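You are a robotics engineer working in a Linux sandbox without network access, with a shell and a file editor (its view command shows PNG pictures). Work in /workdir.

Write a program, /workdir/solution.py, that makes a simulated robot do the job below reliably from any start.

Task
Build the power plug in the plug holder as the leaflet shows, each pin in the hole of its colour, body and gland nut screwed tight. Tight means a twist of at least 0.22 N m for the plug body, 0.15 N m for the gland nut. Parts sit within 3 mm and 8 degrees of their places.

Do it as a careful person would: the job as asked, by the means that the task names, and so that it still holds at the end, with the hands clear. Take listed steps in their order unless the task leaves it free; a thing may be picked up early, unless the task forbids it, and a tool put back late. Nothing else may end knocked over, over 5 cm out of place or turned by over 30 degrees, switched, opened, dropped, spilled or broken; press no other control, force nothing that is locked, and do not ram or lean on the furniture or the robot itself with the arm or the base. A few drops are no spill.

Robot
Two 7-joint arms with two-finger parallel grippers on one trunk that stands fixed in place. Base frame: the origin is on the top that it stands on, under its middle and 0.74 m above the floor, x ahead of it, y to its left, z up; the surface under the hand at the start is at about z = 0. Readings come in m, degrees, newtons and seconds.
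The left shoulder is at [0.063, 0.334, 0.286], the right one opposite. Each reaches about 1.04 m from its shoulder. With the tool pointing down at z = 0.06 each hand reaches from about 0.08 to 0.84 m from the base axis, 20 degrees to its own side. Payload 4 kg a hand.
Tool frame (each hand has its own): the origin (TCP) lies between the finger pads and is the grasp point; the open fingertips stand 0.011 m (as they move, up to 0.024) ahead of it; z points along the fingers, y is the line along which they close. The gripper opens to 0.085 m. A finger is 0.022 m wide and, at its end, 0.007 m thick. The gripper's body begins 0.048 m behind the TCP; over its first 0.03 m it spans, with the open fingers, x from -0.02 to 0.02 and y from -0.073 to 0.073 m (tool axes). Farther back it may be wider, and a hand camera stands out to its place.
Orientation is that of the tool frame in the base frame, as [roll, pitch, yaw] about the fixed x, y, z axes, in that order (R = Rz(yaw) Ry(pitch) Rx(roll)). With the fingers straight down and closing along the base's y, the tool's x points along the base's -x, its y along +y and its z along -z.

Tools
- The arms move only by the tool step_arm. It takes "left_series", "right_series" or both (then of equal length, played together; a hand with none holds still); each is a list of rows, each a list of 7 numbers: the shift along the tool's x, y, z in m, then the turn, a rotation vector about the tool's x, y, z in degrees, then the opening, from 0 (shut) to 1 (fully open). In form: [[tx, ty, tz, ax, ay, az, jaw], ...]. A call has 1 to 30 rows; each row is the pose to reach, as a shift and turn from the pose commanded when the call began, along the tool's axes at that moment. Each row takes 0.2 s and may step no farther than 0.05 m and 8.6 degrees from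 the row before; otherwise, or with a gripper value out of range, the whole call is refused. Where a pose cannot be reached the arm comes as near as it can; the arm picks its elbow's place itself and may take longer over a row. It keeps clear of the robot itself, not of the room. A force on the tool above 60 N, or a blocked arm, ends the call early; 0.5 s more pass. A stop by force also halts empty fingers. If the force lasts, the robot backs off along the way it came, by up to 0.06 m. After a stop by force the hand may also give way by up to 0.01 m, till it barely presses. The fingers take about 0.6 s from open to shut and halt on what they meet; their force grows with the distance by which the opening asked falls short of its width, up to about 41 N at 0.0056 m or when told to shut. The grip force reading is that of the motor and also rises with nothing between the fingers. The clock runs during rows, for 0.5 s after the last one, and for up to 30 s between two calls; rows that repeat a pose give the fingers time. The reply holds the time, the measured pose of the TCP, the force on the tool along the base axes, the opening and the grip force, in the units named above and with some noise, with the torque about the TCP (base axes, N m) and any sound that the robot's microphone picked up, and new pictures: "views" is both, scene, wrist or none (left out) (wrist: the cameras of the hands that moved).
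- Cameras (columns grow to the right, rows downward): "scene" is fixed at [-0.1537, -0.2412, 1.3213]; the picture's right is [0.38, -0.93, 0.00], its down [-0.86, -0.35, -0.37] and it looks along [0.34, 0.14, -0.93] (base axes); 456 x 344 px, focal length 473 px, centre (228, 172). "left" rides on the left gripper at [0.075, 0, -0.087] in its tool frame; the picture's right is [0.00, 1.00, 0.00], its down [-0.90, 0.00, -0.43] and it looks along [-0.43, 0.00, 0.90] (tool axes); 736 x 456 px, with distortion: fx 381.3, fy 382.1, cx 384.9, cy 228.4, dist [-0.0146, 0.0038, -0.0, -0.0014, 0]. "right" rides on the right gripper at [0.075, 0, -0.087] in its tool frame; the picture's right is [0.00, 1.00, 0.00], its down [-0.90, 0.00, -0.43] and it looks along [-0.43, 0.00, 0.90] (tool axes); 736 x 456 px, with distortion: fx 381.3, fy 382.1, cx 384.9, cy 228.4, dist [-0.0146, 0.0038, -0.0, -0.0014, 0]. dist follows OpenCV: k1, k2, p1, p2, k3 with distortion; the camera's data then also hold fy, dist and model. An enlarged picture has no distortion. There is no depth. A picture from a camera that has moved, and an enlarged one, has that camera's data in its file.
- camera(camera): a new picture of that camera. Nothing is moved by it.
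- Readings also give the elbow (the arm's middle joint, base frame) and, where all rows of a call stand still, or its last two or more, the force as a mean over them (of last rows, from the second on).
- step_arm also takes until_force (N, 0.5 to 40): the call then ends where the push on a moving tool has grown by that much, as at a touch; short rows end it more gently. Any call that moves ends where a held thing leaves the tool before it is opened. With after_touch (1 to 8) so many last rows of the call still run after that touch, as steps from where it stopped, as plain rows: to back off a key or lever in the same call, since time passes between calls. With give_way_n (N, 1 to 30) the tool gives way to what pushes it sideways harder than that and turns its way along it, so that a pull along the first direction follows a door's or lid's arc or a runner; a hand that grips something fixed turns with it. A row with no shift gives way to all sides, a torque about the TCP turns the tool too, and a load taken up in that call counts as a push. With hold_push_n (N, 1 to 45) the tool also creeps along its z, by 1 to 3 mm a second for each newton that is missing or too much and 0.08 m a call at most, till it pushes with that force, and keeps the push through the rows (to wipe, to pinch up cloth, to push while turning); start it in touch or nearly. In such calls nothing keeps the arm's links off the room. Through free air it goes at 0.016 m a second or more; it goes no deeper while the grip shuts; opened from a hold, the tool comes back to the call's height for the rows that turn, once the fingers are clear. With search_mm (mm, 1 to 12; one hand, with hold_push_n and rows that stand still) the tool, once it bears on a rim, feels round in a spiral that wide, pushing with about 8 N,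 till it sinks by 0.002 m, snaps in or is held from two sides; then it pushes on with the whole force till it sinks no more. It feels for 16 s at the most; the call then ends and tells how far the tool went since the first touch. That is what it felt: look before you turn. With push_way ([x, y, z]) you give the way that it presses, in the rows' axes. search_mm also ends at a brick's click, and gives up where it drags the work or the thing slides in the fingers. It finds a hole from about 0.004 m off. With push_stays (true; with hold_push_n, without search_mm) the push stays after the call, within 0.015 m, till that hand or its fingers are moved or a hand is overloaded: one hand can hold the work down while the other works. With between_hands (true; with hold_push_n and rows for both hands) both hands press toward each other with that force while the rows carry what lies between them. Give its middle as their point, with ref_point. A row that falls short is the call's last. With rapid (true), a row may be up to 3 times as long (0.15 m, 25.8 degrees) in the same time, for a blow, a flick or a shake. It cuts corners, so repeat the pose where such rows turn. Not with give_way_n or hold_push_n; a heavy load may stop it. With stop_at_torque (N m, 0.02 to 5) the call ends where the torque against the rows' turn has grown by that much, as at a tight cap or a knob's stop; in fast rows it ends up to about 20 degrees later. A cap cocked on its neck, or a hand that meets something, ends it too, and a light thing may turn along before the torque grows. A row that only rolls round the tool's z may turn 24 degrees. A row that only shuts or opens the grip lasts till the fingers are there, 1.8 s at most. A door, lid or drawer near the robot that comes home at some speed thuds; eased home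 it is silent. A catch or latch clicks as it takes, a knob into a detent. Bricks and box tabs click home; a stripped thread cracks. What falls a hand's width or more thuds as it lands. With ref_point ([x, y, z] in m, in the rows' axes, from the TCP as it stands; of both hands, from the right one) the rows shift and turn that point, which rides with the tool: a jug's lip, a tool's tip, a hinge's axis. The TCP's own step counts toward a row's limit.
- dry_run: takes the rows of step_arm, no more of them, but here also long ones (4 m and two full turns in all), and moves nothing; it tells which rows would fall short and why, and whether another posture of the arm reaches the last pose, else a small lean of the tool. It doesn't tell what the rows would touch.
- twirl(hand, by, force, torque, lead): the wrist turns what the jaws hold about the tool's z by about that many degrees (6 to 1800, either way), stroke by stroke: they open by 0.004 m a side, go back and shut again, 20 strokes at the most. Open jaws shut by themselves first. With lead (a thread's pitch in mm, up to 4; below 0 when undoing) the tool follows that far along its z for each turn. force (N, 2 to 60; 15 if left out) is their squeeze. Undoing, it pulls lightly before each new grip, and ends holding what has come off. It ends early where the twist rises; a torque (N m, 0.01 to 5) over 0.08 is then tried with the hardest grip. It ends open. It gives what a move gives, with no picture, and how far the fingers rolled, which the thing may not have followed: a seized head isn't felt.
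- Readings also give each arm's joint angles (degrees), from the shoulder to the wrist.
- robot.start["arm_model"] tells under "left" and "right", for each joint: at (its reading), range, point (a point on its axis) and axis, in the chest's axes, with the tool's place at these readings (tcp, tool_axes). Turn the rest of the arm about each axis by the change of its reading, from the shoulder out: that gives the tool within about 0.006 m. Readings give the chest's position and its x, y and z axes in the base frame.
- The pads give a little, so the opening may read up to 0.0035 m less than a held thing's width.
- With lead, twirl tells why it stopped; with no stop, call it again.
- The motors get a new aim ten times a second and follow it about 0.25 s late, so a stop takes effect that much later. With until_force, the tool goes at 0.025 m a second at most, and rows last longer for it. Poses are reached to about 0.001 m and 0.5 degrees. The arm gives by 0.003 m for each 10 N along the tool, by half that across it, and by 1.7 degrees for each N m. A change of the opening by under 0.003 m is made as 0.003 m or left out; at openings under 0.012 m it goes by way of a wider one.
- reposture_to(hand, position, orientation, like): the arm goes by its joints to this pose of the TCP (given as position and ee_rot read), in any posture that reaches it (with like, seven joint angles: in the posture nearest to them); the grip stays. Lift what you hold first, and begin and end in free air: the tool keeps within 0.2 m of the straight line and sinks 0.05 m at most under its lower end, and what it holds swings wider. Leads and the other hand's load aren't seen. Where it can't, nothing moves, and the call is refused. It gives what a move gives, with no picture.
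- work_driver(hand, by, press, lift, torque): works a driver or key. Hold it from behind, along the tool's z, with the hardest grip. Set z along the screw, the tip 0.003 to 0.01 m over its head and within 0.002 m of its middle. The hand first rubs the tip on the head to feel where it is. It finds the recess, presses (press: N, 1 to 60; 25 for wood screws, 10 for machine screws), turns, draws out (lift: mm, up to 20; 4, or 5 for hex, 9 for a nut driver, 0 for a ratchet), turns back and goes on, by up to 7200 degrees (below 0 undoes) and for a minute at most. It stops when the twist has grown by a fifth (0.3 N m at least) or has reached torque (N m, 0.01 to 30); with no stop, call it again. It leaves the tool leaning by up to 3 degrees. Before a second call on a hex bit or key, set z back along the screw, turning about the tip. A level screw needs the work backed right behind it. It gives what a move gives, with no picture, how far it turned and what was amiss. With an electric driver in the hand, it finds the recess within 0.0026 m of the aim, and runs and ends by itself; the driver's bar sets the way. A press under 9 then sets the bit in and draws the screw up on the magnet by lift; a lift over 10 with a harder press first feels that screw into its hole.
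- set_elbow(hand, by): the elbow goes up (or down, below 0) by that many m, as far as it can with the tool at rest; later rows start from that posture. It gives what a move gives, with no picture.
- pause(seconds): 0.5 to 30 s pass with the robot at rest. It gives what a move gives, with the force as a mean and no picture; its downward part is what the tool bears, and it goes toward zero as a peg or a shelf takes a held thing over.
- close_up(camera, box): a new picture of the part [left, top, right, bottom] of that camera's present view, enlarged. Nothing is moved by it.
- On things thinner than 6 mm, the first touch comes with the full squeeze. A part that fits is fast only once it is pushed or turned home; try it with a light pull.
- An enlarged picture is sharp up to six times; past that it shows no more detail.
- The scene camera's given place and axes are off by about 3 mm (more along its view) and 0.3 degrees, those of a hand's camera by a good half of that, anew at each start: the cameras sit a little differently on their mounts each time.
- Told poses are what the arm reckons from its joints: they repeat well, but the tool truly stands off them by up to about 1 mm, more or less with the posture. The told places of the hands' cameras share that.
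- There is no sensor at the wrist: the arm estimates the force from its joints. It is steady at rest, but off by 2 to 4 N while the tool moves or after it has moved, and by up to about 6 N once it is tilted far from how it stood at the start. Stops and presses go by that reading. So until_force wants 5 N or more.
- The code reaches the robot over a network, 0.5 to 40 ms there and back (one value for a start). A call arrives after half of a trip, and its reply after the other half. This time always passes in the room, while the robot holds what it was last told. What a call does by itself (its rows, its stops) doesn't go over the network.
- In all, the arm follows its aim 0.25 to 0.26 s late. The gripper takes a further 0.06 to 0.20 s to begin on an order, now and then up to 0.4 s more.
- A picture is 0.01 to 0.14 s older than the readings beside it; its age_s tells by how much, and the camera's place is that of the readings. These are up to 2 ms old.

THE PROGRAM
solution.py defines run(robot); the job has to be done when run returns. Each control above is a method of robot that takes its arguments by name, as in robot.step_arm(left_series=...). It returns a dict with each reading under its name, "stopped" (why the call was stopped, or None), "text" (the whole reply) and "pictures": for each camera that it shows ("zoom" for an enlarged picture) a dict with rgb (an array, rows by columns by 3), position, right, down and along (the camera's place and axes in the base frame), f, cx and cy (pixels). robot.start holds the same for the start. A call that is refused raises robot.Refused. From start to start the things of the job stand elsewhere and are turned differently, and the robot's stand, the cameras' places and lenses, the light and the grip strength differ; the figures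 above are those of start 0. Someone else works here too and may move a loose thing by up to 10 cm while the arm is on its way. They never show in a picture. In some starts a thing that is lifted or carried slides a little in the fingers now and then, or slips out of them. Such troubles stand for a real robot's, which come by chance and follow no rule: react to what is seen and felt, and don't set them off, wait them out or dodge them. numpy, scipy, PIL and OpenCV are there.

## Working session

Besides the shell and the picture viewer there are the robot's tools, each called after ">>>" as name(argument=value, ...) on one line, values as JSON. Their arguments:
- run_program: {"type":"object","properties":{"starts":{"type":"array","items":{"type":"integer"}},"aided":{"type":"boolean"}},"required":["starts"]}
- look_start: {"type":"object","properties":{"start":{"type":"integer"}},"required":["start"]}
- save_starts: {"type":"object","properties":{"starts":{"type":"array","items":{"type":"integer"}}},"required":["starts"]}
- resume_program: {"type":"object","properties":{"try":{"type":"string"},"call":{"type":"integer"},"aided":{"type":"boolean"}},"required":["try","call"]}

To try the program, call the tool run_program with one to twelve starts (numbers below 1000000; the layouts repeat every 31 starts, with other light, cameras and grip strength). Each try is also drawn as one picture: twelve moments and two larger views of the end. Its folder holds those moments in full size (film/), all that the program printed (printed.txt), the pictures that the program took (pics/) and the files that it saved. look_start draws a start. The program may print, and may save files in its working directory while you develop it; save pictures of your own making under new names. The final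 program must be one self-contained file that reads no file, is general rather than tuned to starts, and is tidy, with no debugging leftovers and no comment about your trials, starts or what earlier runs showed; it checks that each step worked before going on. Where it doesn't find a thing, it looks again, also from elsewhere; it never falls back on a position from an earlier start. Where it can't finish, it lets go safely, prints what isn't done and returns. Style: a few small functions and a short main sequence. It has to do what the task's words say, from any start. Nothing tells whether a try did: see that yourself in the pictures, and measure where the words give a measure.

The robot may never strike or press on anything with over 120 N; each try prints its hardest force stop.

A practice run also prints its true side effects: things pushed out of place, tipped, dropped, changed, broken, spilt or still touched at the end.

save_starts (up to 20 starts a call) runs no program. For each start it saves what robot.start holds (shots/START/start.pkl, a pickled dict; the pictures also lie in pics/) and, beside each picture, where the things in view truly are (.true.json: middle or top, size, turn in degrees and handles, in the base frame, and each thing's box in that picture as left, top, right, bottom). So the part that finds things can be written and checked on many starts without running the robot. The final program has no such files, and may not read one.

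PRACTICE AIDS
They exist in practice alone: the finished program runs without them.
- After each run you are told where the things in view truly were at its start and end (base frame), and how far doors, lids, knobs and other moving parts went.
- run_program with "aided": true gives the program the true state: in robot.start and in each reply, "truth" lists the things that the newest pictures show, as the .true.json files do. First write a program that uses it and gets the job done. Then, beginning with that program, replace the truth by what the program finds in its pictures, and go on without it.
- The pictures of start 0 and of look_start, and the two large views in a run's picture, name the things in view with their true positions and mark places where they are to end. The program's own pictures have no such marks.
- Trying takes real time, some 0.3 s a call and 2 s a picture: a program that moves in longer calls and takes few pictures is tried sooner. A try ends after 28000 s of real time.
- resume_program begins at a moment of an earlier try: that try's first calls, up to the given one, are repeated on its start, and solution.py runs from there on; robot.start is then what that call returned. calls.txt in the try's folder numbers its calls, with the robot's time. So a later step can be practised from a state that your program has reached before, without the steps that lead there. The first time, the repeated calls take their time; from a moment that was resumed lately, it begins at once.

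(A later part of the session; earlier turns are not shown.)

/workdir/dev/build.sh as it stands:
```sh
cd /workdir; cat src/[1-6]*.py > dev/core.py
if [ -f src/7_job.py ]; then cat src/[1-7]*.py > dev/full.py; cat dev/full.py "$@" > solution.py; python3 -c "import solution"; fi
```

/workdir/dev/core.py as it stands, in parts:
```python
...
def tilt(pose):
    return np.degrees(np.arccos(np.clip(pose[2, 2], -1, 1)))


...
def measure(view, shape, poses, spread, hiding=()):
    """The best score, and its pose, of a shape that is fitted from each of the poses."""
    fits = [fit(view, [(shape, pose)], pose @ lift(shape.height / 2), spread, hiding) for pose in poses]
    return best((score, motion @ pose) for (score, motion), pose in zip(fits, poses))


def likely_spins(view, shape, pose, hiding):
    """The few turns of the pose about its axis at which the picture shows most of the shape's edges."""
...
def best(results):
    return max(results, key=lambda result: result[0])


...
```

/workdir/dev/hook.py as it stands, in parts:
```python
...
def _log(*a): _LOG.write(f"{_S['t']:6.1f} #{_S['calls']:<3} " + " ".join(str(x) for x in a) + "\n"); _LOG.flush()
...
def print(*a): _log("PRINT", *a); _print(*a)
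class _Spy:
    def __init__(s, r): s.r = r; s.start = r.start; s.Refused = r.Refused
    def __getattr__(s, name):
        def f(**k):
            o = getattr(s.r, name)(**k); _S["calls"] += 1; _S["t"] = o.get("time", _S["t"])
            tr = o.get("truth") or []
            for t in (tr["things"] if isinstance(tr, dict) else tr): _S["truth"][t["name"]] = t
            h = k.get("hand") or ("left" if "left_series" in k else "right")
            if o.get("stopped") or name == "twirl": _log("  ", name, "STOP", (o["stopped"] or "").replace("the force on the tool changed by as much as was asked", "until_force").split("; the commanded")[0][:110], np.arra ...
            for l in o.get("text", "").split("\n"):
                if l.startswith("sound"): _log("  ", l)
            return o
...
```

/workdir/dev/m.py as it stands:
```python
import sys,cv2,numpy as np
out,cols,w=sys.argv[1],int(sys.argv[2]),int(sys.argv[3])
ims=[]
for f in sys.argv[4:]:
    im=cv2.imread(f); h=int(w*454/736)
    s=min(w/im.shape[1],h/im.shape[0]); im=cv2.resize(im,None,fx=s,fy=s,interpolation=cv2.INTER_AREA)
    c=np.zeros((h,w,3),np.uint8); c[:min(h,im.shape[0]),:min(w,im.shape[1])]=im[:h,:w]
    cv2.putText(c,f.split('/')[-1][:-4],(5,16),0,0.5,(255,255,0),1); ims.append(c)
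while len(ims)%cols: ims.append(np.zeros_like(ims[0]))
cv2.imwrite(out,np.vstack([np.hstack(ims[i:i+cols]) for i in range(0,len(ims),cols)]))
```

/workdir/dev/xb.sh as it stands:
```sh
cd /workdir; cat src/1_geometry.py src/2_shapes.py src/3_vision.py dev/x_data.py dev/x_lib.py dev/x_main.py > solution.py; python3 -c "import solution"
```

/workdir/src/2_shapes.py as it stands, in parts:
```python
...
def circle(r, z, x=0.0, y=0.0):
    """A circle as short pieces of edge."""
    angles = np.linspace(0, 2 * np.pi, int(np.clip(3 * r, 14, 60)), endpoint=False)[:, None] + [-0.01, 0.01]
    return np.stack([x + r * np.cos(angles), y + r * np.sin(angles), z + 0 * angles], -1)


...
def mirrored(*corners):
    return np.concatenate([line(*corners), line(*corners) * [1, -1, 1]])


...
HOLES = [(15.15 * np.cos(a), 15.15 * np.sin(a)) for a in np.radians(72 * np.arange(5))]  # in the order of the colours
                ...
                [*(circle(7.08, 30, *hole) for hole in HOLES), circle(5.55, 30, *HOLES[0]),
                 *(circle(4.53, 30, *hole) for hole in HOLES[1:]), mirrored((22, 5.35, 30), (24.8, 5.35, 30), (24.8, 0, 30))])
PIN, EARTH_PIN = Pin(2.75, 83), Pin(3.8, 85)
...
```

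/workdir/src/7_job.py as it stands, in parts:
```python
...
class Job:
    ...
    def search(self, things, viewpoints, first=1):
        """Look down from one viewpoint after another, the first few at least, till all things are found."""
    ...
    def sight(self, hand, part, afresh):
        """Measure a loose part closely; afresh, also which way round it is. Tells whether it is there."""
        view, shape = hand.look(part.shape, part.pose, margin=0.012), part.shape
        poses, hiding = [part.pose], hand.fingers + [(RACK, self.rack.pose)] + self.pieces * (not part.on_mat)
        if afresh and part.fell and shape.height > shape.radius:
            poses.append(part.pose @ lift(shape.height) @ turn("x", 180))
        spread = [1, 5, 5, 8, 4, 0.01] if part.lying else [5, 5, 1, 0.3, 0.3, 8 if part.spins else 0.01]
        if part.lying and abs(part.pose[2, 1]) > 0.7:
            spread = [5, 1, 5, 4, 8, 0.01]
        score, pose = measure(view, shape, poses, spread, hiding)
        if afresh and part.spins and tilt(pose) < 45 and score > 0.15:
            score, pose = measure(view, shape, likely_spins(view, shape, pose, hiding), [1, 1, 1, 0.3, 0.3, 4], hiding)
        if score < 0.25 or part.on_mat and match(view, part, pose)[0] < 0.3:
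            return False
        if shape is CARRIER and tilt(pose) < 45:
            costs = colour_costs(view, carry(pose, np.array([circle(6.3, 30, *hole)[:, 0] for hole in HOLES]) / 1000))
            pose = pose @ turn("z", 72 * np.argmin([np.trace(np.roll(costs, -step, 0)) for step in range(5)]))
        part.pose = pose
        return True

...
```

>>> run_program(starts=[0], aided=true)

```text
start 0: the program ran to its end; ended at 424 s after 180 calls; force stops 0; side effects: none; picture: runs/037_start0/film.png
truly, at the start (base frame, m): plug shell middle [0.262, 0.005, 0.032], turned 169.0 degrees; contact carrier middle [0.109, 0.142, 0.015], turned 171.0 degrees; green contact pin middle [0.23, -0.248, 0.049], turned -90.0 degrees; brown contact pin middle [0.23, -0.134, 0.048], turned -90.0 degrees; black contact pin middle [0.23, -0.286, 0.048], turned -90.0 degrees; grey contact pin middle [0.23, -0.172, 0.048], turned -90.0 degrees; blue contact pin middle [0.23, -0.21, 0.048], turned -90.0 degrees; pin retainer middle [0.408, 0.107, 0.006], turned -23.0 degrees; sealing ring middle [0.109, 0.029, 0.004], turned 86.0 degrees; clamping cage middle [0.447, -0.342, 0.012], turned -158.0 degrees; cable grommet middle [0.403, -0.171, 0.013], turned -177.0 degrees; plug body middle [0.317, 0.335, 0.03], turned 155.0 degrees; gland nut middle [0.103, -0.141, 0.017], turned -160.0 degrees; leaflet middle [0.594, 0.055, 0.133], turned -94.0 degrees; parts carton middle [0.605, -0.34, 0.075], turned -92.0 degrees
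truly, at the end (base frame, m): plug shell middle [0.238, 0.125, 0.042], turned -90.0 degrees; contact carrier middle [0.262, -0.019, 0.022], turned 180.0 degrees; green contact pin middle [0.23, -0.248, 0.049], turned -90.0 degrees; brown contact pin middle [0.23, -0.134, 0.048], turned -90.0 degrees; black contact pin middle [0.23, -0.286, 0.048], turned -90.0 degrees; grey contact pin middle [0.23, -0.172, 0.048], turned -90.0 degrees; blue contact pin middle [0.23, -0.21, 0.048], turned -90.0 degrees; pin retainer middle [0.408, 0.107, 0.006], turned -23.0 degrees; sealing ring middle [0.109, 0.029, 0.004], turned 86.0 degrees; clamping cage middle [0.447, -0.342, 0.012], turned -158.0 degrees; cable grommet middle [0.403, -0.171, 0.013], turned -177.0 degrees; plug body middle [0.317, 0.335, 0.03], turned 155.0 degrees; gland nut middle [0.103, -0.141, 0.017], turned -160.0 degrees
No look at [0.16, 0.42]: reposture_to was refused: it found no way there; nothing moved.
Trying again: the carrier slipped out of the fingers.
Trying again: reposture_to was refused: it found no way there; nothing moved.
Trying again: reposture_to was refused: it found no way there; nothing moved.
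Not done: carrier, green pin, brown pin, black pin, grey pin, blue pin, retainer, ring, body, cage, grommet, nut, because the carrier could not be built in.
```

```bash
cd /workdir; cut -c1-220 runs/037_start0/log.txt | sed -n '12,70p'; python3 dev/m.py dev/a.png 4 400 $(ls runs/037_start0/o*.jpg | sed -n '15,26p')
```

```text
 115.3 #44     let_go shell part at [ 0.2 -0.2  1.2 -0.1  0.1 -0.2] [ 1.2 -0.4  2.4]
 117.5 #46  insert o11 [0.66] [ 0. -0. -0. -0.  0.  0.] [0.2s]
 118.6 #48  sight_stack o12 [0.77] [-0.5  0.1  0.7  0.  -0.1 -0.1] [0.1s]
 118.6 #49  check shell True o13 [0.58, 0.58, 0.56] [ 0.5  0.  -7.6  0.2 -0.1 -0.3] [ 0.6  0.2  0.3  0.2 -0.1 -0.3] true [238. 125.  42.] yaw -180 tilt 0 [0.3s]
 118.6 #49  plan carrier right lean 0 yaw 8 cost 0.12 at [110.24 139.72  42.69] [0.3s]
 128.0 #52  sight carrier True o14 [0.8, 0.9, 0.81, 0.8] [-0.   0.1  0.4  0.  -0.1 -0.1] [109.7 141.   15.9] yaw 80.7 tilt 0 true [109. 142.  15.] yaw 81 tilt 0 [0.5s]
 128.0 #52  plan carrier right lean 0 yaw 36 cost 0.04 at [109.7  141.04  43.58] [0.2s]
 132.0 #55  sight carrier True o15 [0.91, 0.91, 0.81, 0.81] [ 0.1  0.3 -0.1  0.   0.  -0. ] [109.4 141.1  15.8] yaw 80.6 tilt 0 true [109. 142.  15.] yaw 81 tilt 0 [0.5s]
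 134.5 #58  sight carrier True o16 [0.89] [0.  0.1 0.1 0.  0.1 0. ] [109.4 141.2  15.9] yaw 80.7 tilt 0 true [109. 142.  15.] yaw 81 tilt 0 [0.1s]
 149.2 #64     reposture_to STOP stopped (right hand): the held thing left the tool [-0.3 -0.5  1.1] z 0.1324 []
 149.2 #64  insert TROUBLE the carrier slipped out of the fingers 
 149.2 #64  PRINT Trying again: the carrier slipped out of the fingers.
 155.9 #68  search 1 carrier [103. 137.  23.] tilt 90;  [[-2.7, 0.8, 1.5], [0.1, -0.1, 0.7]] [0.4s]
 155.9 #68  plan carrier right lean 0 yaw -180 cost 0.11 at [ 92.1  137.5   36.19] [3.2s]
 163.2 #71  sight carrier True o18 [0.52, 0.33] [-1.6 -1.3  0.1  0.1 -3.3 -0. ] [103.  138.8  24.1] yaw 179.9 tilt 87 true [103. 138.  22.] yaw -180 tilt 90 [0.1s]
 165.3 #74  sight carrier True o19 [0.65] [ 0.1 -0.3 -0.5  0.2 -0.3 -0. ] [103.6 139.2  24. ] yaw 179.7 tilt 86 true [103. 138.  22.] yaw -180 tilt 90 [0.1s]
 181.8 #82     step_arm STOP stopped in row 15 (right hand): until_force [ 1.8 -2.1  1.6] z 0.0386 []
 181.8 #82     let_go carrier part at [-141.1  158.6  -30.    68.8   69.4  -69.1] [ 1.8 -2.1  1.6]
 184.4 #84  set_down  [0.3s]
 184.4 #84  plan carrier left lean -45 yaw 90 cost 0.38 at [380.     1.39  37.62] [3.3s]
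 213.6 #95  sight carrier True o20 [0.44, 0.71] [-0.4 -2.4  0.4 -0.1 -1.1 -0. ] [377.6 -20.4  22.9] yaw -89.9 tilt 89 true [376. -21.  22.] yaw 90 tilt 90 [0.1s]
 213.6 #95  plan carrier right lean -45 yaw -90 cost 0.35 at [377.62 -41.79  38.27] [3.1s]
 232.4 #101 PRINT Trying again: reposture_to was refused: it found no way there; nothing moved.
 232.4 #101 plan carrier left lean 30 yaw -270 cost 0.24 at [377.62 -36.19  39.44] [3.4s]
 247.8 #107 sight carrier True o21 [0.4, 0.81] [ 0.2 -0.1 -1.5  0.1 -4.7 -0. ] [377.7 -21.9  22.8] yaw 89.9 tilt 86 true [376. -21.  22.] yaw 90 tilt 90 [0.1s]
 247.8 #107 plan carrier left lean -45 yaw -270 cost 0.39 at [377.66  -0.55  38.61] [3.2s]
 268.0 #115 sight carrier True o22 [0.45, 0.72] [-0.3 -0.1 -1.6 -0.1 -4.7 -0. ] [377.6 -20.4  23.2] yaw -89.8 tilt 89 true [376. -21.  22.] yaw 90 tilt 90 [0.1s]
 268.0 #115 plan carrier right lean -60 yaw -90 cost 0.33 at [377.64 -46.65  35.81] [3.3s]
 292.2 #122 PRINT Trying again: reposture_to was refused: it found no way there; nothing moved.
 292.2 #122 plan carrier left lean 30 yaw -270 cost 0.24 at [377.61 -36.15  39.72] [3.2s]
 306.4 #128 sight carrier True o23 [0.4, 0.82] [ 0.6  0.2 -1.6  0.2 -4.6 -0. ] [377.3 -22.   22.6] yaw 89.9 tilt 86 true [376. -21.  22.] yaw 90 tilt 90 [0.1s]
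 306.4 #128 plan carrier left lean -45 yaw 90 cost 0.39 at [377.35  -0.63  38.41] [3.1s]
 326.5 #136 sight carrier True o24 [0.44, 0.73] [-0.2 -0.  -1.7 -0.1 -4.6 -0. ] [377.3 -20.3  23. ] yaw -89.8 tilt 89 true [376. -21.  22.] yaw 90 tilt 90 [0.1s]
 326.5 #136 plan carrier right lean 0 yaw -270 cost 0.26 at [377.32 -31.34  36.85] [3.1s]
 350.2 #144 sight carrier True o25 [0.42, 0.59] [-0.9  0.1 -0.2  0.1 -4.4 -0. ] [377.2 -20.5  23.8] yaw 89.9 tilt 87 true [376. -21.  22.] yaw 90 tilt 90 [0.1s]
 350.2 #144 plan carrier left lean -45 yaw -270 cost 0.40 at [377.17   0.88  39.6 ] [2.8s]
 379.4 #155 sight carrier True o26 [0.45, 0.72] [ 0.5  0.1 -0.1 -0.1 -4.4 -0. ] [377.3 -20.4  23.3] yaw -89.8 tilt 89 true [376. -21.  22.] yaw 90 tilt 90 [0.1s]
 379.4 #155 plan carrier left lean 0 yaw -90 cost 0.30 at [377.34 -31.37  37.2 ] [3.1s]
 395.7 #162 sight carrier True o27 [0.63, 0.46] [-0.4  0.2  1.3  0.1 -0.2 -0. ] [377.5 -21.7  23.7] yaw -89.9 tilt 89 true [376. -21.  22.] yaw 90 tilt 90 [0.1s]
 397.8 #165 sight carrier True o28 [0.79] [ 0.5 -0.1 -0.2 -0.1 -0.1 -0. ] [377.4 -21.5  23.2] yaw -89.8 tilt 89 true [376. -21.  22.] yaw 90 tilt 90 [0.1s]
 405.7 #170 PRINT Not done: carrier, green pin, brown pin, black pin, grey pin, blue pin, retainer, ring, body, cage, grommet, nut, because the carrier could not be built in.
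 412.0 #173    step_arm STOP stopped in row 15 (left hand): until_force [ 1.2 -1.2  1.9] z 0.0369 []
 412.0 #173    let_go carrier part at [-21.  129.5 -31.7 -69.6  69.4  69.1] [ 1.2 -1.2  1.9]
 414.9 #175 set_down  [0.2s]
 424.1 #177 END 55.97345432
```

View /workdir/dev/a.png

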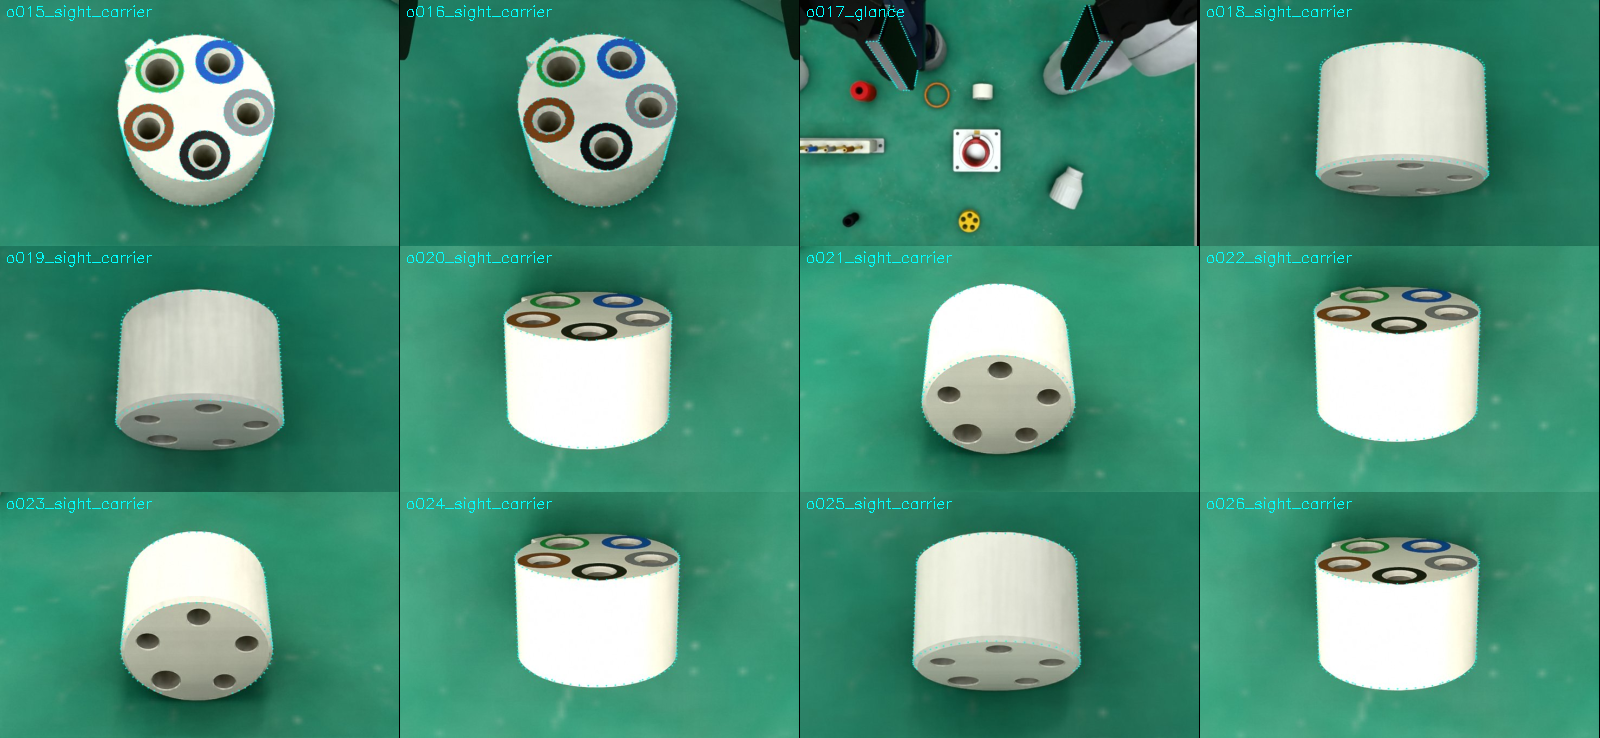

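```bash
cd /workdir; python3 - <<'E'
p='src/2_shapes.py'; s=open(p).read()
s=s.replace('''                 *(circle(4.53, 30, *hole) for hole in HOLES[1:]), mirrored(''','''                 *(circle(4.53, 30, *hole) for hole in HOLES[1:]), circle(4.3, 0, *HOLES[0]),
                 *(circle(3.3, 0, *hole) for hole in HOLES[1:]), mirrored(''')
open(p,'w').write(s)
p='src/7_job.py'; s=open(p).read()
s=s.replace('''        score, pose = measure(view, shape, poses, spread, hiding)
        if afresh and part.spins and tilt(pose) < 45 and score > 0.15:
            score, pose = measure(view, shape, likely_spins(view, shape, pose, hiding), [1, 1, 1, 0.3, 0.3, 4], hiding)
''','''        fits = [measure(view, shape, [pose], spread, hiding) for pose in poses]
        if afresh and part.spins:
            fits = [measure(view, shape, likely_spins(view, shape, pose, hiding), [1, 1, 1, 0.3, 0.3, 4], hiding) for _, pose in fits]
        score, pose = best(fits)
''')
open(p,'w').write(s)
p='dev/hook.py'; s=open(p).read()
s=s.replace('''            o = getattr(s.r, name)(**k); _S''','''            try: o = getattr(s.r, name)(**k)
            except s.r.Refused as e:
                h = k.get("hand")
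                if name == "reposture_to": _log("REFUSED", h, "from", _S["o"][h + "_joint angles"], _S["o"][h + "_position"], "to", np.round(k["like"]).tolist(), np.round(k["position"], 3).tolist(), "other", np.round(_S["o"][{"left": "right", "right": "left"}[h] + "_joint angles"]).tolist())
                raise
            if "left_position" in o: _S["o"] = o
            _S''')
s=s.replace('''s.Refused = r.Refused''','''s.Refused = r.Refused; _S["o"] = r.start''')
open(p,'w').write(s)
E
cat > dev/s.py <<'E'
import sys,glob,re
for d in sorted(sum((glob.glob(f'runs/{a}*') for a in sys.argv[1:]),[])):
    L=open(d+'/log.txt').read().split('\n'); print('==',d, next((l.split()[0] for l in L if ' END' in l),'NO END'))
    last=None
    for l in L:
        if re.search(r'PRINT|REFUSED|Traceback|Error|check .* False|sight .* False|sound',l) or ('STOP' in l and 'until_force' not in l and 'twirl' not in l):
            key=l[12:]
            if key!=last: print(l[:200])
            last=key
E
sh dev/build.sh dev/hook.py
```

```text
(no output)
```

>>> run_program(starts=[1,2,3], aided=true)

```text
start 1: the program ran to its end; ended at 783 s after 417 calls; force stops 0; side effects: none; picture: runs/038_start1/film.png
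truly, at the start (base frame, m): plug shell middle [0.341, 0.408, 0.032], turned -13.0 degrees; contact carrier middle [0.139, 0.052, 0.015], turned -118.0 degrees; green contact pin middle [0.23, -0.298, 0.049], turned -90.0 degrees; brown contact pin middle [0.23, -0.184, 0.048], turned -90.0 degrees; black contact pin middle [0.23, -0.336, 0.048], turned -90.0 degrees; grey contact pin middle [0.23, -0.222, 0.048], turned -90.0 degrees; blue contact pin middle [0.23, -0.26, 0.048], turned -90.0 degrees; pin retainer middle [0.338, 0.177, 0.006], turned -110.0 degrees; sealing ring middle [0.313, -0.092, 0.004], turned 0.0 degrees; clamping cage middle [0.356, 0.082, 0.012], turned 69.0 degrees; cable grommet middle [0.312, -0.187, 0.013], turned 127.0 degrees; gland nut middle [0.147, -0.215, 0.017], turned 94.0 degrees; leaflet middle [0.571, 0.008, 0.133], turned -73.0 degrees; parts carton middle [0.605, -0.39, 0.075], turned -92.0 degrees; parts carton middle [0.605, 0.41, 0.075], turned -87.0 degrees
truly, at the end (base frame, m): plug shell middle [0.238, 0.075, 0.042], turned -90.0 degrees; contact carrier middle [0.238, 0.075, 0.069], turned -89.0 degrees; green contact pin middle [0.224, 0.075, 0.062], turned -57.0 degrees; brown contact pin middle [0.235, 0.061, 0.063], turned -58.0 degrees; grey contact pin middle [0.251, 0.084, 0.063], turned -58.0 degrees; blue contact pin middle [0.234, 0.089, 0.063], turned -59.0 degrees; sealing ring middle [0.24, 0.075, 0.061], turned 24.0 degrees; clamping cage middle [0.239, 0.075, 0.141], turned 14.0 degrees; cable grommet middle [0.239, 0.075, 0.149], turned 145.0 degrees; plug body middle [0.24, 0.075, 0.104], turned -128.0 degrees; gland nut middle [0.24, 0.075, 0.15], turned -96.0 degrees
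No look at [0.16, 0.42]: reposture_to was refused: it found no way there; nothing moved.
Trying again: no clear route for the left arm.
Trying again: no clear route for the left arm.

start 2: the program ran to its end; ended at 654 s after 457 calls; force stops 1, the hardest at 60 N; side effects: none; picture: runs/038_start2/film.png
truly, at the start (base frame, m): plug shell middle [0.249, 0.016, 0.032], turned -4.0 degrees; contact carrier middle [0.184, 0.487, 0.015], turned -26.0 degrees; pin retainer middle [0.361, 0.124, 0.006], turned 26.0 degrees; sealing ring middle [0.384, 0.225, 0.004], turned -89.0 degrees; clamping cage middle [0.073, -0.097, 0.012], turned -73.0 degrees; cable grommet middle [0.172, -0.263, 0.013], turned -119.0 degrees; plug body middle [0.432, 0.351, 0.03], turned -79.0 degrees; gland nut middle [0.124, 0.045, 0.017], turned 103.0 degrees; leaflet middle [0.582, 0.054, 0.133], turned -76.0 degrees; parts carton middle [0.605, -0.34, 0.075], turned -92.0 degrees; parts carton middle [0.605, 0.46, 0.075], turned -87.0 degrees
truly, at the end (base frame, m): plug shell middle [0.238, 0.125, 0.042], turned -92.0 degrees; contact carrier middle [0.239, 0.125, 0.069], turned -94.0 degrees; green contact pin middle [0.225, 0.126, 0.062], turned -166.0 degrees; brown contact pin middle [0.234, 0.111, 0.063], turned -46.0 degrees; black contact pin middle [0.252, 0.115, 0.063], turned -45.0 degrees; grey contact pin middle [0.253, 0.133, 0.063], turned -64.0 degrees; blue contact pin middle [0.236, 0.14, 0.063], turned -49.0 degrees; pin retainer middle [0.24, 0.125, 0.092], turned 50.0 degrees; sealing ring middle [0.24, 0.126, 0.07], turned -130.0 degrees; clamping cage middle [0.073, -0.097, 0.012], turned -73.0 degrees; cable grommet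 middle [0.172, -0.263, 0.013], turned -119.0 degrees; plug body middle [0.432, 0.351, 0.03], turned -79.0 degrees; gland nut middle [0.124, 0.045, 0.017], turned 103.0 degrees
No look at [0.16, 0.42]: reposture_to was refused: it found no way there; nothing moved.
Trying again: the ring doesn't sit in its place.
Trying again: the fingers missed the ring.
Trying again: the fingers missed the ring.
Trying again: the fingers missed the ring.
Trying again: the fingers missed the ring.
Trying again: the fingers missed the ring.
Trying again: the fingers missed the ring.
Trying again: the fingers missed the ring.
Trying again: the fingers missed the ring.
Trying again: the fingers missed the ring.
Trying again: the fingers missed the ring.
Trying again: the fingers missed the ring.
Trying again: the fingers missed the ring.
Trying again: the fingers missed the ring.
Trying again: the fingers missed the ring.
Not done: ring, body, cage, grommet, nut, because the ring could not be built in.

start 3: the program ran to its end; ended at 577 s after 446 calls; force stops 0; side effects: none; picture: runs/038_start3/film.png
truly, at the start (base frame, m): plug shell middle [0.251, 0.223, 0.032], turned -50.0 degrees; contact carrier middle [0.157, 0.333, 0.015], turned -112.0 degrees; green contact pin middle [0.28, -0.298, 0.049], turned -90.0 degrees; brown contact pin middle [0.28, -0.184, 0.048], turned -90.0 degrees; grey contact pin middle [0.28, -0.222, 0.048], turned -90.0 degrees; blue contact pin middle [0.28, -0.26, 0.048], turned -90.0 degrees; pin retainer middle [0.426, 0.318, 0.006], turned -40.0 degrees; sealing ring middle [0.367, -0.114, 0.004], turned -168.0 degrees; clamping cage middle [0.442, -0.299, 0.012], turned -3.0 degrees; cable grommet middle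 [0.331, -0.364, 0.013], turned -4.0 degrees; plug body middle [0.451, 0.018, 0.03], turned -27.0 degrees; gland nut middle [0.197, -0.314, 0.017], turned 58.0 degrees; parts carton middle [0.655, -0.39, 0.075], turned -92.0 degrees; leaflet middle [0.646, -0.008, 0.133], turned -98.0 degrees
truly, at the end (base frame, m): plug shell middle [0.288, 0.074, 0.042], turned -89.0 degrees; contact carrier middle [0.288, 0.074, 0.069], turned -90.0 degrees; green contact pin middle [0.274, 0.074, 0.062], turned -68.0 degrees; brown contact pin middle [0.285, 0.059, 0.063], turned -55.0 degrees; black contact pin middle [0.302, 0.065, 0.063], turned -48.0 degrees; grey contact pin middle [0.302, 0.083, 0.063], turned -63.0 degrees; blue contact pin middle [0.285, 0.088, 0.063], turned -45.0 degrees; pin retainer middle [0.29, 0.074, 0.092], turned -162.0 degrees; sealing ring middle [0.289, 0.074, 0.071], turned -116.0 degrees; clamping cage middle [0.442, -0.299, 0.012], turned -3.0 degrees; cable grommet middle [0.331, -0.364, 0.013], turned -4.0 degrees; plug body middle [0.451, 0.018, 0.03], turned -27.0 degrees; gland nut middle [0.197, -0.314, 0.017], turned 58.0 degrees
No look at [0.16, 0.42]: reposture_to was refused: it found no way there; nothing moved.
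Trying again: the ring doesn't sit in its place.
Trying again: the fingers missed the ring.
Trying again: the fingers missed the ring.
Trying again: the fingers missed the ring.
Trying again: the fingers missed the ring.
Trying again: the fingers missed the ring.
Trying again: the fingers missed the ring.
Trying again: the fingers missed the ring.
Trying again: the fingers missed the ring.
Trying again: the fingers missed the ring.
Trying again: the fingers missed the ring.
Trying again: the fingers missed the ring.
Trying again: the fingers missed the ring.
Trying again: the fingers missed the ring.
Trying again: the fingers missed the ring.
Not done: ring, body, cage, grommet, nut, because the ring could not be built in.
```

```bash
cd /workdir; python3 dev/s.py 038 | cut -c1-260; grep -n -A60 "plan ring" runs/038_start1/log.txt | grep -v "twirl STOP  " | cut -c1-210 | head -75
```

```text
== runs/038_start1 783.2
  65.0 #21  REFUSED right from [69.6, 26.8, 1.9, 62.0, -24.7, 100.4, 109.6] [0.1107, 0.1398, 0.3889] to [79.0, 46.0, 7.0, 28.0, -16.0, 83.0, 23.0] [0.165, 0.39, 0.389] other [50.0, -27.0, -45.0, 49.0,
  65.0 #21  PRINT No look at [0.16, 0.42]: reposture_to was refused: it found no way there; nothing moved.
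 382.1 #247 check ring False o71 [0.63, 0.54, 0.39, 0.72, 0.71, 0.64, 0.51, 0.44, 0.45] [ 0.7 -0.4  1.5  8.  -0.9  0. ] [-0.2  0.1  9.8 18.  -5.4 90.3] true [240.  77.  72.] yaw -69 tilt 18 [0.8s]
 395.3 #257 check ring False o74 [0.44, 0.35, 0.39, 0.65, 0.61, 0.59, 0.51, 0.48, 0.39] [ 0.7  0.1  1.   4.5 -1.2  0. ] [-0.4  0.2  9.3 15.5 -8.4 89.9] true [240.  76.  71.] yaw -69 tilt 15 [0.8s]
 429.8 #281 PRINT Trying again: no clear route for the left arm.
== runs/038_start2 654.0
  64.4 #21  REFUSED right from [69.7, 26.9, 2.2, 61.9, -25.0, 100.6, 109.4] [0.11, 0.1402, 0.3884] to [79.0, 46.0, 7.0, 28.0, -16.0, 83.0, 23.0] [0.165, 0.39, 0.389] other [49.0, -26.0, -45.0, 48.0, 7
  64.4 #21  PRINT No look at [0.16, 0.42]: reposture_to was refused: it found no way there; nothing moved.
 431.2 #253 check ring False o71 [0.59, 0.46, 0.66, 0.64, 0.66, 0.59, 0.49, 0.48, 0.41] [ 0.4  0.6  0.6 -4.1 -1.  -0. ] [ -0.2  -0.2   8.8  15.6 -12.1 133.5] true [239. 127.  71.] yaw 141 tilt 18 [0.8
 444.8 #263 check ring False o74 [0.44, 0.3, 0.41, 0.65, 0.44, 0.4, 0.41, 0.45, 0.36] [ 0.3 -0.   1.4  3.6 -4.6  0. ] [ -0.2  -0.1   9.6  17.5 -11.8  89.5] true [240. 126.  71.] yaw 141 tilt 17 [0.8s]
 456.7 #273 check ring False o77 [0.52, 0.39, 0.45, 0.67, 0.61, 0.48, 0.6, 0.54, 0.38] [ 0.3  0.   1.2  4.1 -4.1  0. ] [ -0.3  -0.1   9.4  17.4 -11.   89.6] true [240. 126.  71.] yaw 141 tilt 17 [0.8s
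 468.0 #283 check ring False o80 [0.47, 0.43, 0.45, 0.59, 0.57, 0.48, 0.62, 0.53, 0.38] [-0.4  0.9 -1.6 -1.  -2.7 -0. ] [   0.7   -0.5    6.5  -20.1   -7.  -133.9] true [240. 126.  71.] yaw 141 tilt 1
 495.5 #298 check ring False o83 [0.72, 0.62, 0.66, 0.75, 0.77, 0.78, 0.52, 0.39, 0.48] [ 1.5  1.  -0.3 -7.2  1.   0. ] [ -1.1  -0.5   8.2  20.3 -11.2 177.6] true [240. 126.  71.] yaw 141 tilt 17 [0.7
 495.5 #298 PRINT Trying again: the ring doesn't sit in its place.
 518.2 #311 PRINT Trying again: the fingers missed the ring.
 624.0 #429    step_arm STOP stopped in row 3 (left hand): the force on the tool passed its limit at 60 N (the readings are from after the  [ 0.2 -0.5  0.8] z 0.1286 []
 626.7 #432 PRINT Trying again: the fingers missed the ring.
 646.4 #454 PRINT Not done: ring, body, cage, grommet, nut, because the ring could not be built in.
== runs/038_start3 577.0
  64.8 #20  REFUSED right from [68.9, 27.1, 0.5, 61.5, -24.1, 100.7, 109.1] [0.1105, 0.1402, 0.3887] to [79.0, 46.0, 7.0, 28.0, -16.0, 83.0, 23.0] [0.165, 0.39, 0.389] other [49.0, -26.0, -45.0, 48.0,
  64.8 #20  PRINT No look at [0.16, 0.42]: reposture_to was refused: it found no way there; nothing moved.
 377.6 #250 check ring False o71 [0.71, 0.59, 0.45, 0.43, 0.45, 0.38, 0.81, 0.77, 0.71] [ 0.7  0.   0.9  8.5 -0.3  0. ] [   0.4   -0.5    9.2  -12.6  -16.8 -132.8] true [290.  74.  71.] yaw 154 tilt 1
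 395.4 #260 check ring False o74 [0.49, 0.49, 0.33, 0.51, 0.5, 0.37, 0.52, 0.69, 0.52] [ 0.8  0.3  0.2 -6.2  1.7  0. ] [ -0.1  -0.2   8.5 -14.5  -4.8 -90.3] true [290.  74.  71.] yaw 155 tilt 15 [0.8s
 406.7 #270 check ring False o77 [0.49, 0.43, 0.43, 0.51, 0.63, 0.64, 0.47, 0.76, 0.44] [ 0.8  0.2  0.2 -6.5  1.4  0. ] [ -0.2  -0.3   8.5 -14.9  -4.8 -90.3] true [290.  74.  71.] yaw 155 tilt 14 [0.7
 417.8 #280 check ring False o80 [0.5, 0.38, 0.34, 0.51, 0.59, 0.61, 0.54, 0.78, 0.51] [ 0.9  0.3  0.1 -6.4  2.   0. ] [ -0.1  -0.4   8.4 -14.4  -4.4 -90.3] true [290.  75.  71.] yaw 154 tilt 14 [0.8s
 428.8 #290 check ring False o83 [0.48, 0.39, 0.38, 0.46, 0.58, 0.59, 0.7, 0.71, 0.52] [ 0.9  0.2  0.  -6.8  2.3  0. ] [ -0.3  -0.4   8.4 -14.4  -3.9 -90.4] true [290.  75.  71.] yaw 155 tilt 14 [0.9s
 428.8 #290 PRINT Trying again: the ring doesn't sit in its place.
 438.6 #300 PRINT Trying again: the fingers missed the ring.
 566.6 #443 PRINT Not done: ring, body, cage, grommet, nut, because the ring could not be built in.
84: 359.8 #225 plan ring left lean 0 yaw -34 cost 0.78 at [327.97 -68.68  27.1 ] [0.4s]
85- 363.9 #228 sight ring True o65 [0.92] [ 0.9 -0.9 -0.4  0.   0.  -0. ] [313.9 -91.9   3.6] yaw -3.8 tilt 0 true [313. -92.   4.] yaw -90 tilt 0 [0.1s]
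86- 366.1 #231 sight ring True o66 [0.91] [ 0.2 -0.2  0.2  0.   0.   0. ] [314.1 -92.1   3.7] yaw -3.8 tilt 0 true [313. -92.   4.] yaw -90 tilt 0 [0.1s]
87- 375.0 #239 sight_held ring o67 [0.77] [-1.5 -0.5 -1.5  0.4 -0.5 -0. ] left lean -1 yaw -15 cost 0.05 at [248.31 100.32 130.61] 0.0051 [0.1s]
88- 375.0 #240 sight_stack o68 [0.77] [ 0.2 -0.3  0.2  0.   0.1  0. ] [0.4s]
89- 378.2 #242    let_go ring part at [   0.9   -0.2   47.5   -0.    -0.4 -165. ] [-1.1  0.5  0.3]
90- 381.0 #244 insert o69 [0.68] [-0.1  0.2  0.  -0.  -0.   2. ] [0.6s]
91- 382.1 #246 sight_stack o70 [0.67] [-0.3 -0.1  0.  -0.1 -0.   0.1] [0.4s]
92- 382.1 #247 check ring False o71 [0.63, 0.54, 0.39, 0.72, 0.71, 0.64, 0.51, 0.44, 0.45] [ 0.7 -0.4  1.5  8.  -0.9  0. ] [-0.2  0.1  9.8 18.  -5.4 90.3] true [240.  77.  72.] yaw -69 tilt 18 [0.8s]
93- 386.9 #250 sight_stack o72 [0.69] [ 0.1  0.3 -0.1  0.3 -0.  -0.2] [0.4s]
94- 394.3 #254 unhook  [0.5s]
95- 395.3 #256 sight_stack o73 [0.7] [ 0.3  0.3 -0.  -0.1 -0.  -0. ] [0.4s]
96- 395.3 #257 check ring False o74 [0.44, 0.35, 0.39, 0.65, 0.61, 0.59, 0.51, 0.48, 0.39] [ 0.7  0.1  1.   4.5 -1.2  0. ] [-0.4  0.2  9.3 15.5 -8.4 89.9] true [240.  76.  71.] yaw -69 tilt 15 [0.8s]
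97- 398.4 #260 sight_stack o75 [0.67] [-0.1 -0.3  0.1 -0.1  0.   0. ] [0.4s]
98- 406.0 #264 unhook  [0.5s]
99- 407.0 #266 sight_stack o76 [0.69] [-0.2  0.1 -0.2 -0.   0.   0.1] [0.4s]
100- 407.0 #267 check ring True o77 [0.53, 0.42, 0.41, 0.38, 0.44, 0.47, 0.47, 0.35, 0.43] [ 0.3  0.9  0.9 -0.  -1.4 -0. ] [ 0.4  0.9  0.9 -0.  -1.4 -0. ] true [241.  74.  61.] yaw -68 tilt 0 [0.8s]
101- 407.0 #267 plan body left lean 45 yaw -98 cost 1.17 at [250.28 258.23  42.82] [0.6s]
102- 420.0 #273 sight body True o78 [0.58] [-0.3  1.9 -0.3 -0.8 -0.5 -0. ] [248.8 261.1  29.8] yaw 83.2 tilt 90 true [248. 261.  30.] yaw -6 tilt 90 [0.1s]
103- 422.1 #276 sight body True o79 [0.7] [-0.2  0.  -0.3  0.  -0.1 -0. ] [248.7 260.8  30. ] yaw 83.2 tilt 89 true [248. 261.  30.] yaw -6 tilt 90 [0.1s]
104- 429.8 #281 insert TROUBLE no clear route for the left arm 
105- 429.8 #281 PRINT Trying again: no clear route for the left arm.
106- 429.8 #281 insert TROUBLE no clear route for the left arm 
107- 429.8 #281 PRINT Trying again: no clear route for the left arm.
108- 454.7 #288 sight_held body o80 [0.55] [-0.4  0.  -0.4  0.1 -0.6  0.1] left lean -45 yaw -120 cost 0.35 at [234.43  63.44 106.99] 0.0587 [0.1s]
109- 454.7 #289 sight_stack o81 [0.44] [-0.9 -0.7 -0.4 -0.1  0.4  0.4] [0.5s]
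110- 463.1 #291    step_arm STOP stopped in row 26 (left hand): until_force [-2.1 -0.2  2.8] z 0.1081 []
111- 463.1 #291    let_go body part at [  -0.     0.6    1.3    0.     0.1 -120.3] [-2.1 -0.2  2.8]
112- 465.6 #293 insert o82 [0.18] [-0.6 -0.8  0.1  0.  -0.   0.1] [0.8s]
113- 466.7 #295 sight_stack o83 [0.54] [ 0.6  0.6  0.2 -0.1 -0.  -0.4] [0.5s]
114- 466.7 #296 check body True o84 [0.67, 0.66, 0.3] [ 0.1  0.1  1.1 -0.3  0.6  0. ] [-0.3 -0.1  1.1 -0.3  0.6  0. ] true [240.  75. 111.] yaw 151 tilt 0 [0.7s]
115- 474.5 #301 sight_stack o85 [0.61] [-0.1 -0.   0.5  0.   0.1 -0. ] [0.6s]
122- 561.5 #315    twirl STOP the twist at the wrist rose to the torque asked for [-1.  -1.  -0.3] z 0.1096 ['fingers rolled: 11.0', 'strokes: 2']
123- 563.8 #317 screw  [1.1s]
124- 564.8 #319 sight_stack o86 [0.63] [ 0.2 -0.1  0.1  0.2  0.3  0.1] [0.5s]
125- 564.8 #320 check body True o87 [0.63, 0.62, 0.51] [ 0.1  0.2  0.3  0.2 -0.3 -0. ] [ 0.3  0.4  0.3  0.2 -0.3 -0. ] true [240.  75. 104.] yaw 142 tilt 0 [0.8s]
126- 564.8 #320 plan cage left lean 0 yaw 41 cost 0.37 at [356.77  83.13  41.64] [0.4s]
127- 580.8 #325 sight cage True o88 [0.45] [-0.3 -0.3 -1.  -0.3  0.1 -0. ] [356.4  82.8  11. ] yaw -3.8 tilt 0 true [356.  82.  12.] yaw -21 tilt 0 [0.1s]
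128- 582.8 #328 sight cage True o89 [0.49] [ 0.3 -0.2  0.8 -0.2  0.2  0. ] [356.7  82.7  11.9] yaw -3.8 tilt 1 true [356.  82.  12.] yaw -21 tilt 0 [0.1s]
129- 593.0 #336 sight_held cage o90 [0.49] [-0.7  0.1  0.4  0.1  0.5 -0. ] left lean 0 yaw -15 cost 0.07 at [239.86  74.84 170.84] 0.0279 [0.1s]
130- 593.0 #337 sight_stack o91 [0.64] [ 0.1 -0.3 -0.1 -0.  -0.  -0. ] [0.8s]
131- 597.9 #339    let_go cage part at [ -0.7   0.3  -0.4  -0.2  -0.3 120.1] [-1.4  0.8  7.6]
132- 601.0 #341 insert o92 [0.6] [-0.  0.  0. -0.  0.  0.] [1.0s]
133- 602.1 #343 sight_stack o93 [0.7] [ 0.5  0.1  0.8  0.  -0.3  0.2] [0.8s]
134- 602.1 #344 check cage True o94 [0.32, 0.35, 0.21] [ 0.3 -0.1 -8.4 -0.1 -0.6 -0. ] [ 0.3 -0.1 -0.7 -0.1 -0.6  0. ] true [239.  75. 141.] yaw -77 tilt 0 [1.0s]
135- 602.1 #344 plan grommet left lean 0 yaw 41 cost 0.12 at [ 312.96 -187.26   40.69] [0.4s]
136- 608.5 #347 sight grommet True o95 [0.73] [-1.   0.5  0.2  0.2 -0.2  0. ] [ 312.  -186.7   12.7] yaw -3.8 tilt 0 true [ 312. -187.   13.] yaw 37 tilt 0 [0.1s]
137- 610.6 #350 sight grommet True o96 [0.74] [ 0.2  0.1 -0.2  0.2 -0.1 -0. ] [ 312.2 -186.6   12.4] yaw -3.8 tilt 0 true [ 312. -187.   13.] yaw 37 tilt 0 [0.1s]
138- 623.2 #360 sight_held grommet o97 [0.56] [-0.8 -0.2  0.2  0.1 -0.4  0. ] left lean 0 yaw 60 cost 0.11 at [240.02  75.07 178.33] 0.0268 [0.1s]
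139- 623.2 #361 sight_stack o98 [0.57] [-0.4  0.4  0.   0.1  0.3 -0.2] [0.7s]
140- 628.0 #363    let_go grommet part at [  -0.4   -0.1   -1.6    0.2   -0.4 -164.8] [-0.6  2.1  5. ]
141- 630.3 #365 insert o99 [0.24] [ 0.2 -1.7 -0.   0.   0.  -0. ] [1.0s]
142- 631.3 #367 sight_stack o100 [0.74] [ 0.2  0.1 -0.3  0.  -0.2  0. ] [0.8s]
143- 631.3 #368 check grommet True o101 [0.74, 0.72, 0.21] [ 0.1  0.5 -0.9 -0.5  0.   0. ] [ 0.1  0.4 -0.9 -0.5  0.   0. ] true [239.  74. 149.] yaw 56 tilt 0 [1.0s]
144- 631.3 #368 plan nut left lean 0 yaw -188 cost 0.18 at [ 147.44 -215.64   33.69] [0.4s]
```

```bash
cd /workdir; ls dev; grep -l -i "ring" dev/*.py | head -20; for d in runs/0[0-3]*; do if [ -f $d/printed.txt ] && grep -qi "ring" $d/printed.txt; then echo "== $d"; grep -i "ring" $d/printed.txt | cut -c1-170 | head -7; fi; done 2>/dev/null | head -70
```

```text
a.png
b.png
ba.py
build.sh
cal.py
core.py
data.py
full.py
g1.py
g2.py
g3.py
g4.py
g5.py
g6.py
geo.py
he_left.npy
he_right.npy
hook.py
kin.py
leaf.png
lib0.py
m.py
meas.py
mont.py
s.py
s_main.py
scene_m0.png
scene_m1.png
scene_m2.png
shapes0.py
t1.py
t2.py
t3.py
t4.py
t5.py
t6.py
tab.py
vis.py
x_data.py
x_lib.py
x_main.py
xb.sh
dev/cal.py
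dev/core.py
dev/full.py
dev/g2.py
dev/meas.py
dev/shapes0.py
dev/t2.py
dev/t4.py
dev/t6.py
dev/x_data.py
dev/x_lib.py
== runs/004_start0
[{'name': 'plug shell', 'centre': [0.262, 0.005, 0.032], 'size': [0.059, 0.062, 0.064], 'yaw': 169.0, 'tilt': 0, 'foot_top_z': [0.0, 0.064]}, {'name': 'contact carrier', 
== runs/005_start0
sealing_ring_top [314, 59, 453, 197] (454, 736, 3) 1251.9 [0.1664, 0.0294, 0.1244] [-179.9, -10.8, 179.9]
== runs/006_start0
{'stopped': None, 'text': "left hand would fall short: row 1, 2 (row 1: the arm would meet the robot's body; short by 0.18 m and 0.0 degrees; no clear posture reaches the
{'stopped': None, 'text': 'every row is in reach', 'every row is in reach': '', 'truth': [{'name': 'plug shell', 'centre': [0.262, 0.005, 0.032], 'size': [0.059, 0.062, 0
{'stopped': None, 'text': 'every row is in reach', 'every row is in reach': '', 'truth': [{'name': 'plug shell', 'centre': [0.262, 0.005, 0.032], 'size': [0.059, 0.062, 0
ring_side [332, 143, 438, 249] (454, 736, 3) 1636.0 [0.1703, -0.0431, 0.1186] [-179.9, 34.0, -50.2]
== runs/013_start0
locate ring [-2.9   0.17  0.17 -0.01  0.03  0.88] 0.91
== runs/014_start0
    held=R.pose@inv(g); v=R.look(carry(held,RING.hull*1.2)); overlay('ring_up',v,[(RING,held)],R.fingers)
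== runs/015_start0
held ring [ 0.81 -0.67 -0.86  0.16  1.34 -0.  ] 0.17
check ring [-0.04 -0.21 -7.93 -0.24  0.69 -0.38] 0.58 0.44
[{'name': 'plug shell', 'centre': [0.238, 0.125, 0.042], 'size': [0.059, 0.062, 0.064], 'yaw': -90.0, 'tilt': 0, 'foot_top_z': [0.01, 0.074]}, {'name': 'contact carrier',
== runs/018_start0
held ring [-2.47  0.3  -1.26 -0.1  -0.86  0.  ] 0.79
check ring [-0.12 -0.31 -0.24  0.07 -0.57  0.23] 0.55 0.35
check ring [-0.73  0.03  0.11  0.44 -2.45  0.33] 0.57 0.29
[{'name': 'sealing ring', 'centre': [0.24, 0.123, 0.07], 'size': [0.059, 0.059, 0.008], 'yaw': 84.0, 'tilt': 16, 'foot_top_z': [0.057, 0.084]}, {'name': 'plug body', 'cen
== runs/020_start0
ring [ -3.44  26.54  24.77 179.93   0.     1.45] 0.7494991524309265
== runs/024_start0
ring [ -3.07  26.6   27.25   0.15 179.01  -0.31] 0.606237940594566
== runs/025_start0
ring [ -0.43  -0.37  27.18   0.16 178.36   0.21] 0.7343451552979366
== runs/026_start0
ring [ 0.97 -0.16 68.03] tilt 17.993332171215094 high 9.518182044799737 0.66
ring [-0.67 -0.31 60.23] tilt 2.632386159151427 high 97.13419758829409 0.55
== runs/027_start0
   truth [(' ring', [0.24, 0.124, 0.061], 0, 81.0, [0.057, 0.065]), (' body', [0.24, 0.125, 0.111], 0, 70.0, [0.071, 0.15])]
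   truth [(' ring', [0.24, 0.124, 0.061], 0, 81.0, [0.057, 0.065]), (' body', [0.24, 0.124, 0.111], 0, 70.0, [0.071, 0.15])]
== runs/028_start0
   truth [('shell', [0.238, 0.125, 0.042], 0, -92.0, [0.01, 0.074]), (' ring', [0.24, 0.125, 0.061], 0, 81.0, [0.057, 0.065]), (' body', [0.239, 0.125, 0.11], 0, -20.0, [
   truth [('shell', [0.238, 0.125, 0.042], 0, -92.0, [0.01, 0.074]), (' ring', [0.239, 0.125, 0.061], 0, 82.0, [0.057, 0.065]), (' body', [0.24, 0.125, 0.108], 0, 160.0, 
   truth [('shell', [0.239, 0.125, 0.042], 0, -92.0, [0.01, 0.074]), (' ring', [0.24, 0.125, 0.061], 0, 81.0, [0.057, 0.065]), (' body', [0.24, 0.125, 0.105], 0, 160.0, [
   truth [('shell', [0.238, 0.124, 0.042], 0, -91.0, [0.01, 0.074]), (' ring', [0.24, 0.125, 0.061], 0, 82.0, [0.057, 0.065]), (' body', [0.24, 0.124, 0.104], 0, 56.0, [0
   truth [('shell', [0.238, 0.125, 0.042], 0, -91.0, [0.01, 0.074]), (' ring', [0.24, 0.125, 0.061], 0, 82.0, [0.057, 0.065]), (' body', [0.24, 0.124, 0.104], 0, 56.0, [0
== runs/035_start0
Not done: shell, carrier, green pin, brown pin, black pin, grey pin, blue pin, retainer, ring, body, cage, grommet, nut, because the shell could not be built in.
== runs/036_start0
Not done: green pin, brown pin, black pin, grey pin, blue pin, retainer, ring, body, cage, grommet, nut, because the green pin could not be built in.
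== runs/037_start0
Not done: carrier, green pin, brown pin, black pin, grey pin, blue pin, retainer, ring, body, cage, grommet, nut, because the carrier could not be built in.
== runs/038_start2
Trying again: the ring doesn't sit in its place.
Trying again: the fingers missed the ring.
Trying again: the fingers missed the ring.
Trying again: the fingers missed the ring.
Trying again: the fingers missed the ring.
Trying again: the fingers missed the ring.
Trying again: the fingers missed the ring.
== runs/038_start3
Trying again: the ring doesn't sit in its place.
Trying again: the fingers missed the ring.
Trying again: the fingers missed the ring.
Trying again: the fingers missed the ring.
Trying again: the fingers missed the ring.
Trying again: the fingers missed the ring.
Trying again: the fingers missed the ring.
```

```bash
cd /workdir; python3 dev/m.py dev/a.png 3 520 runs/038_start3/o067*.jpg runs/038_start3/o07[147]*.jpg runs/038_start2/o071*.jpg runs/038_start1/o077*.jpg
```

```text
(no output)
```

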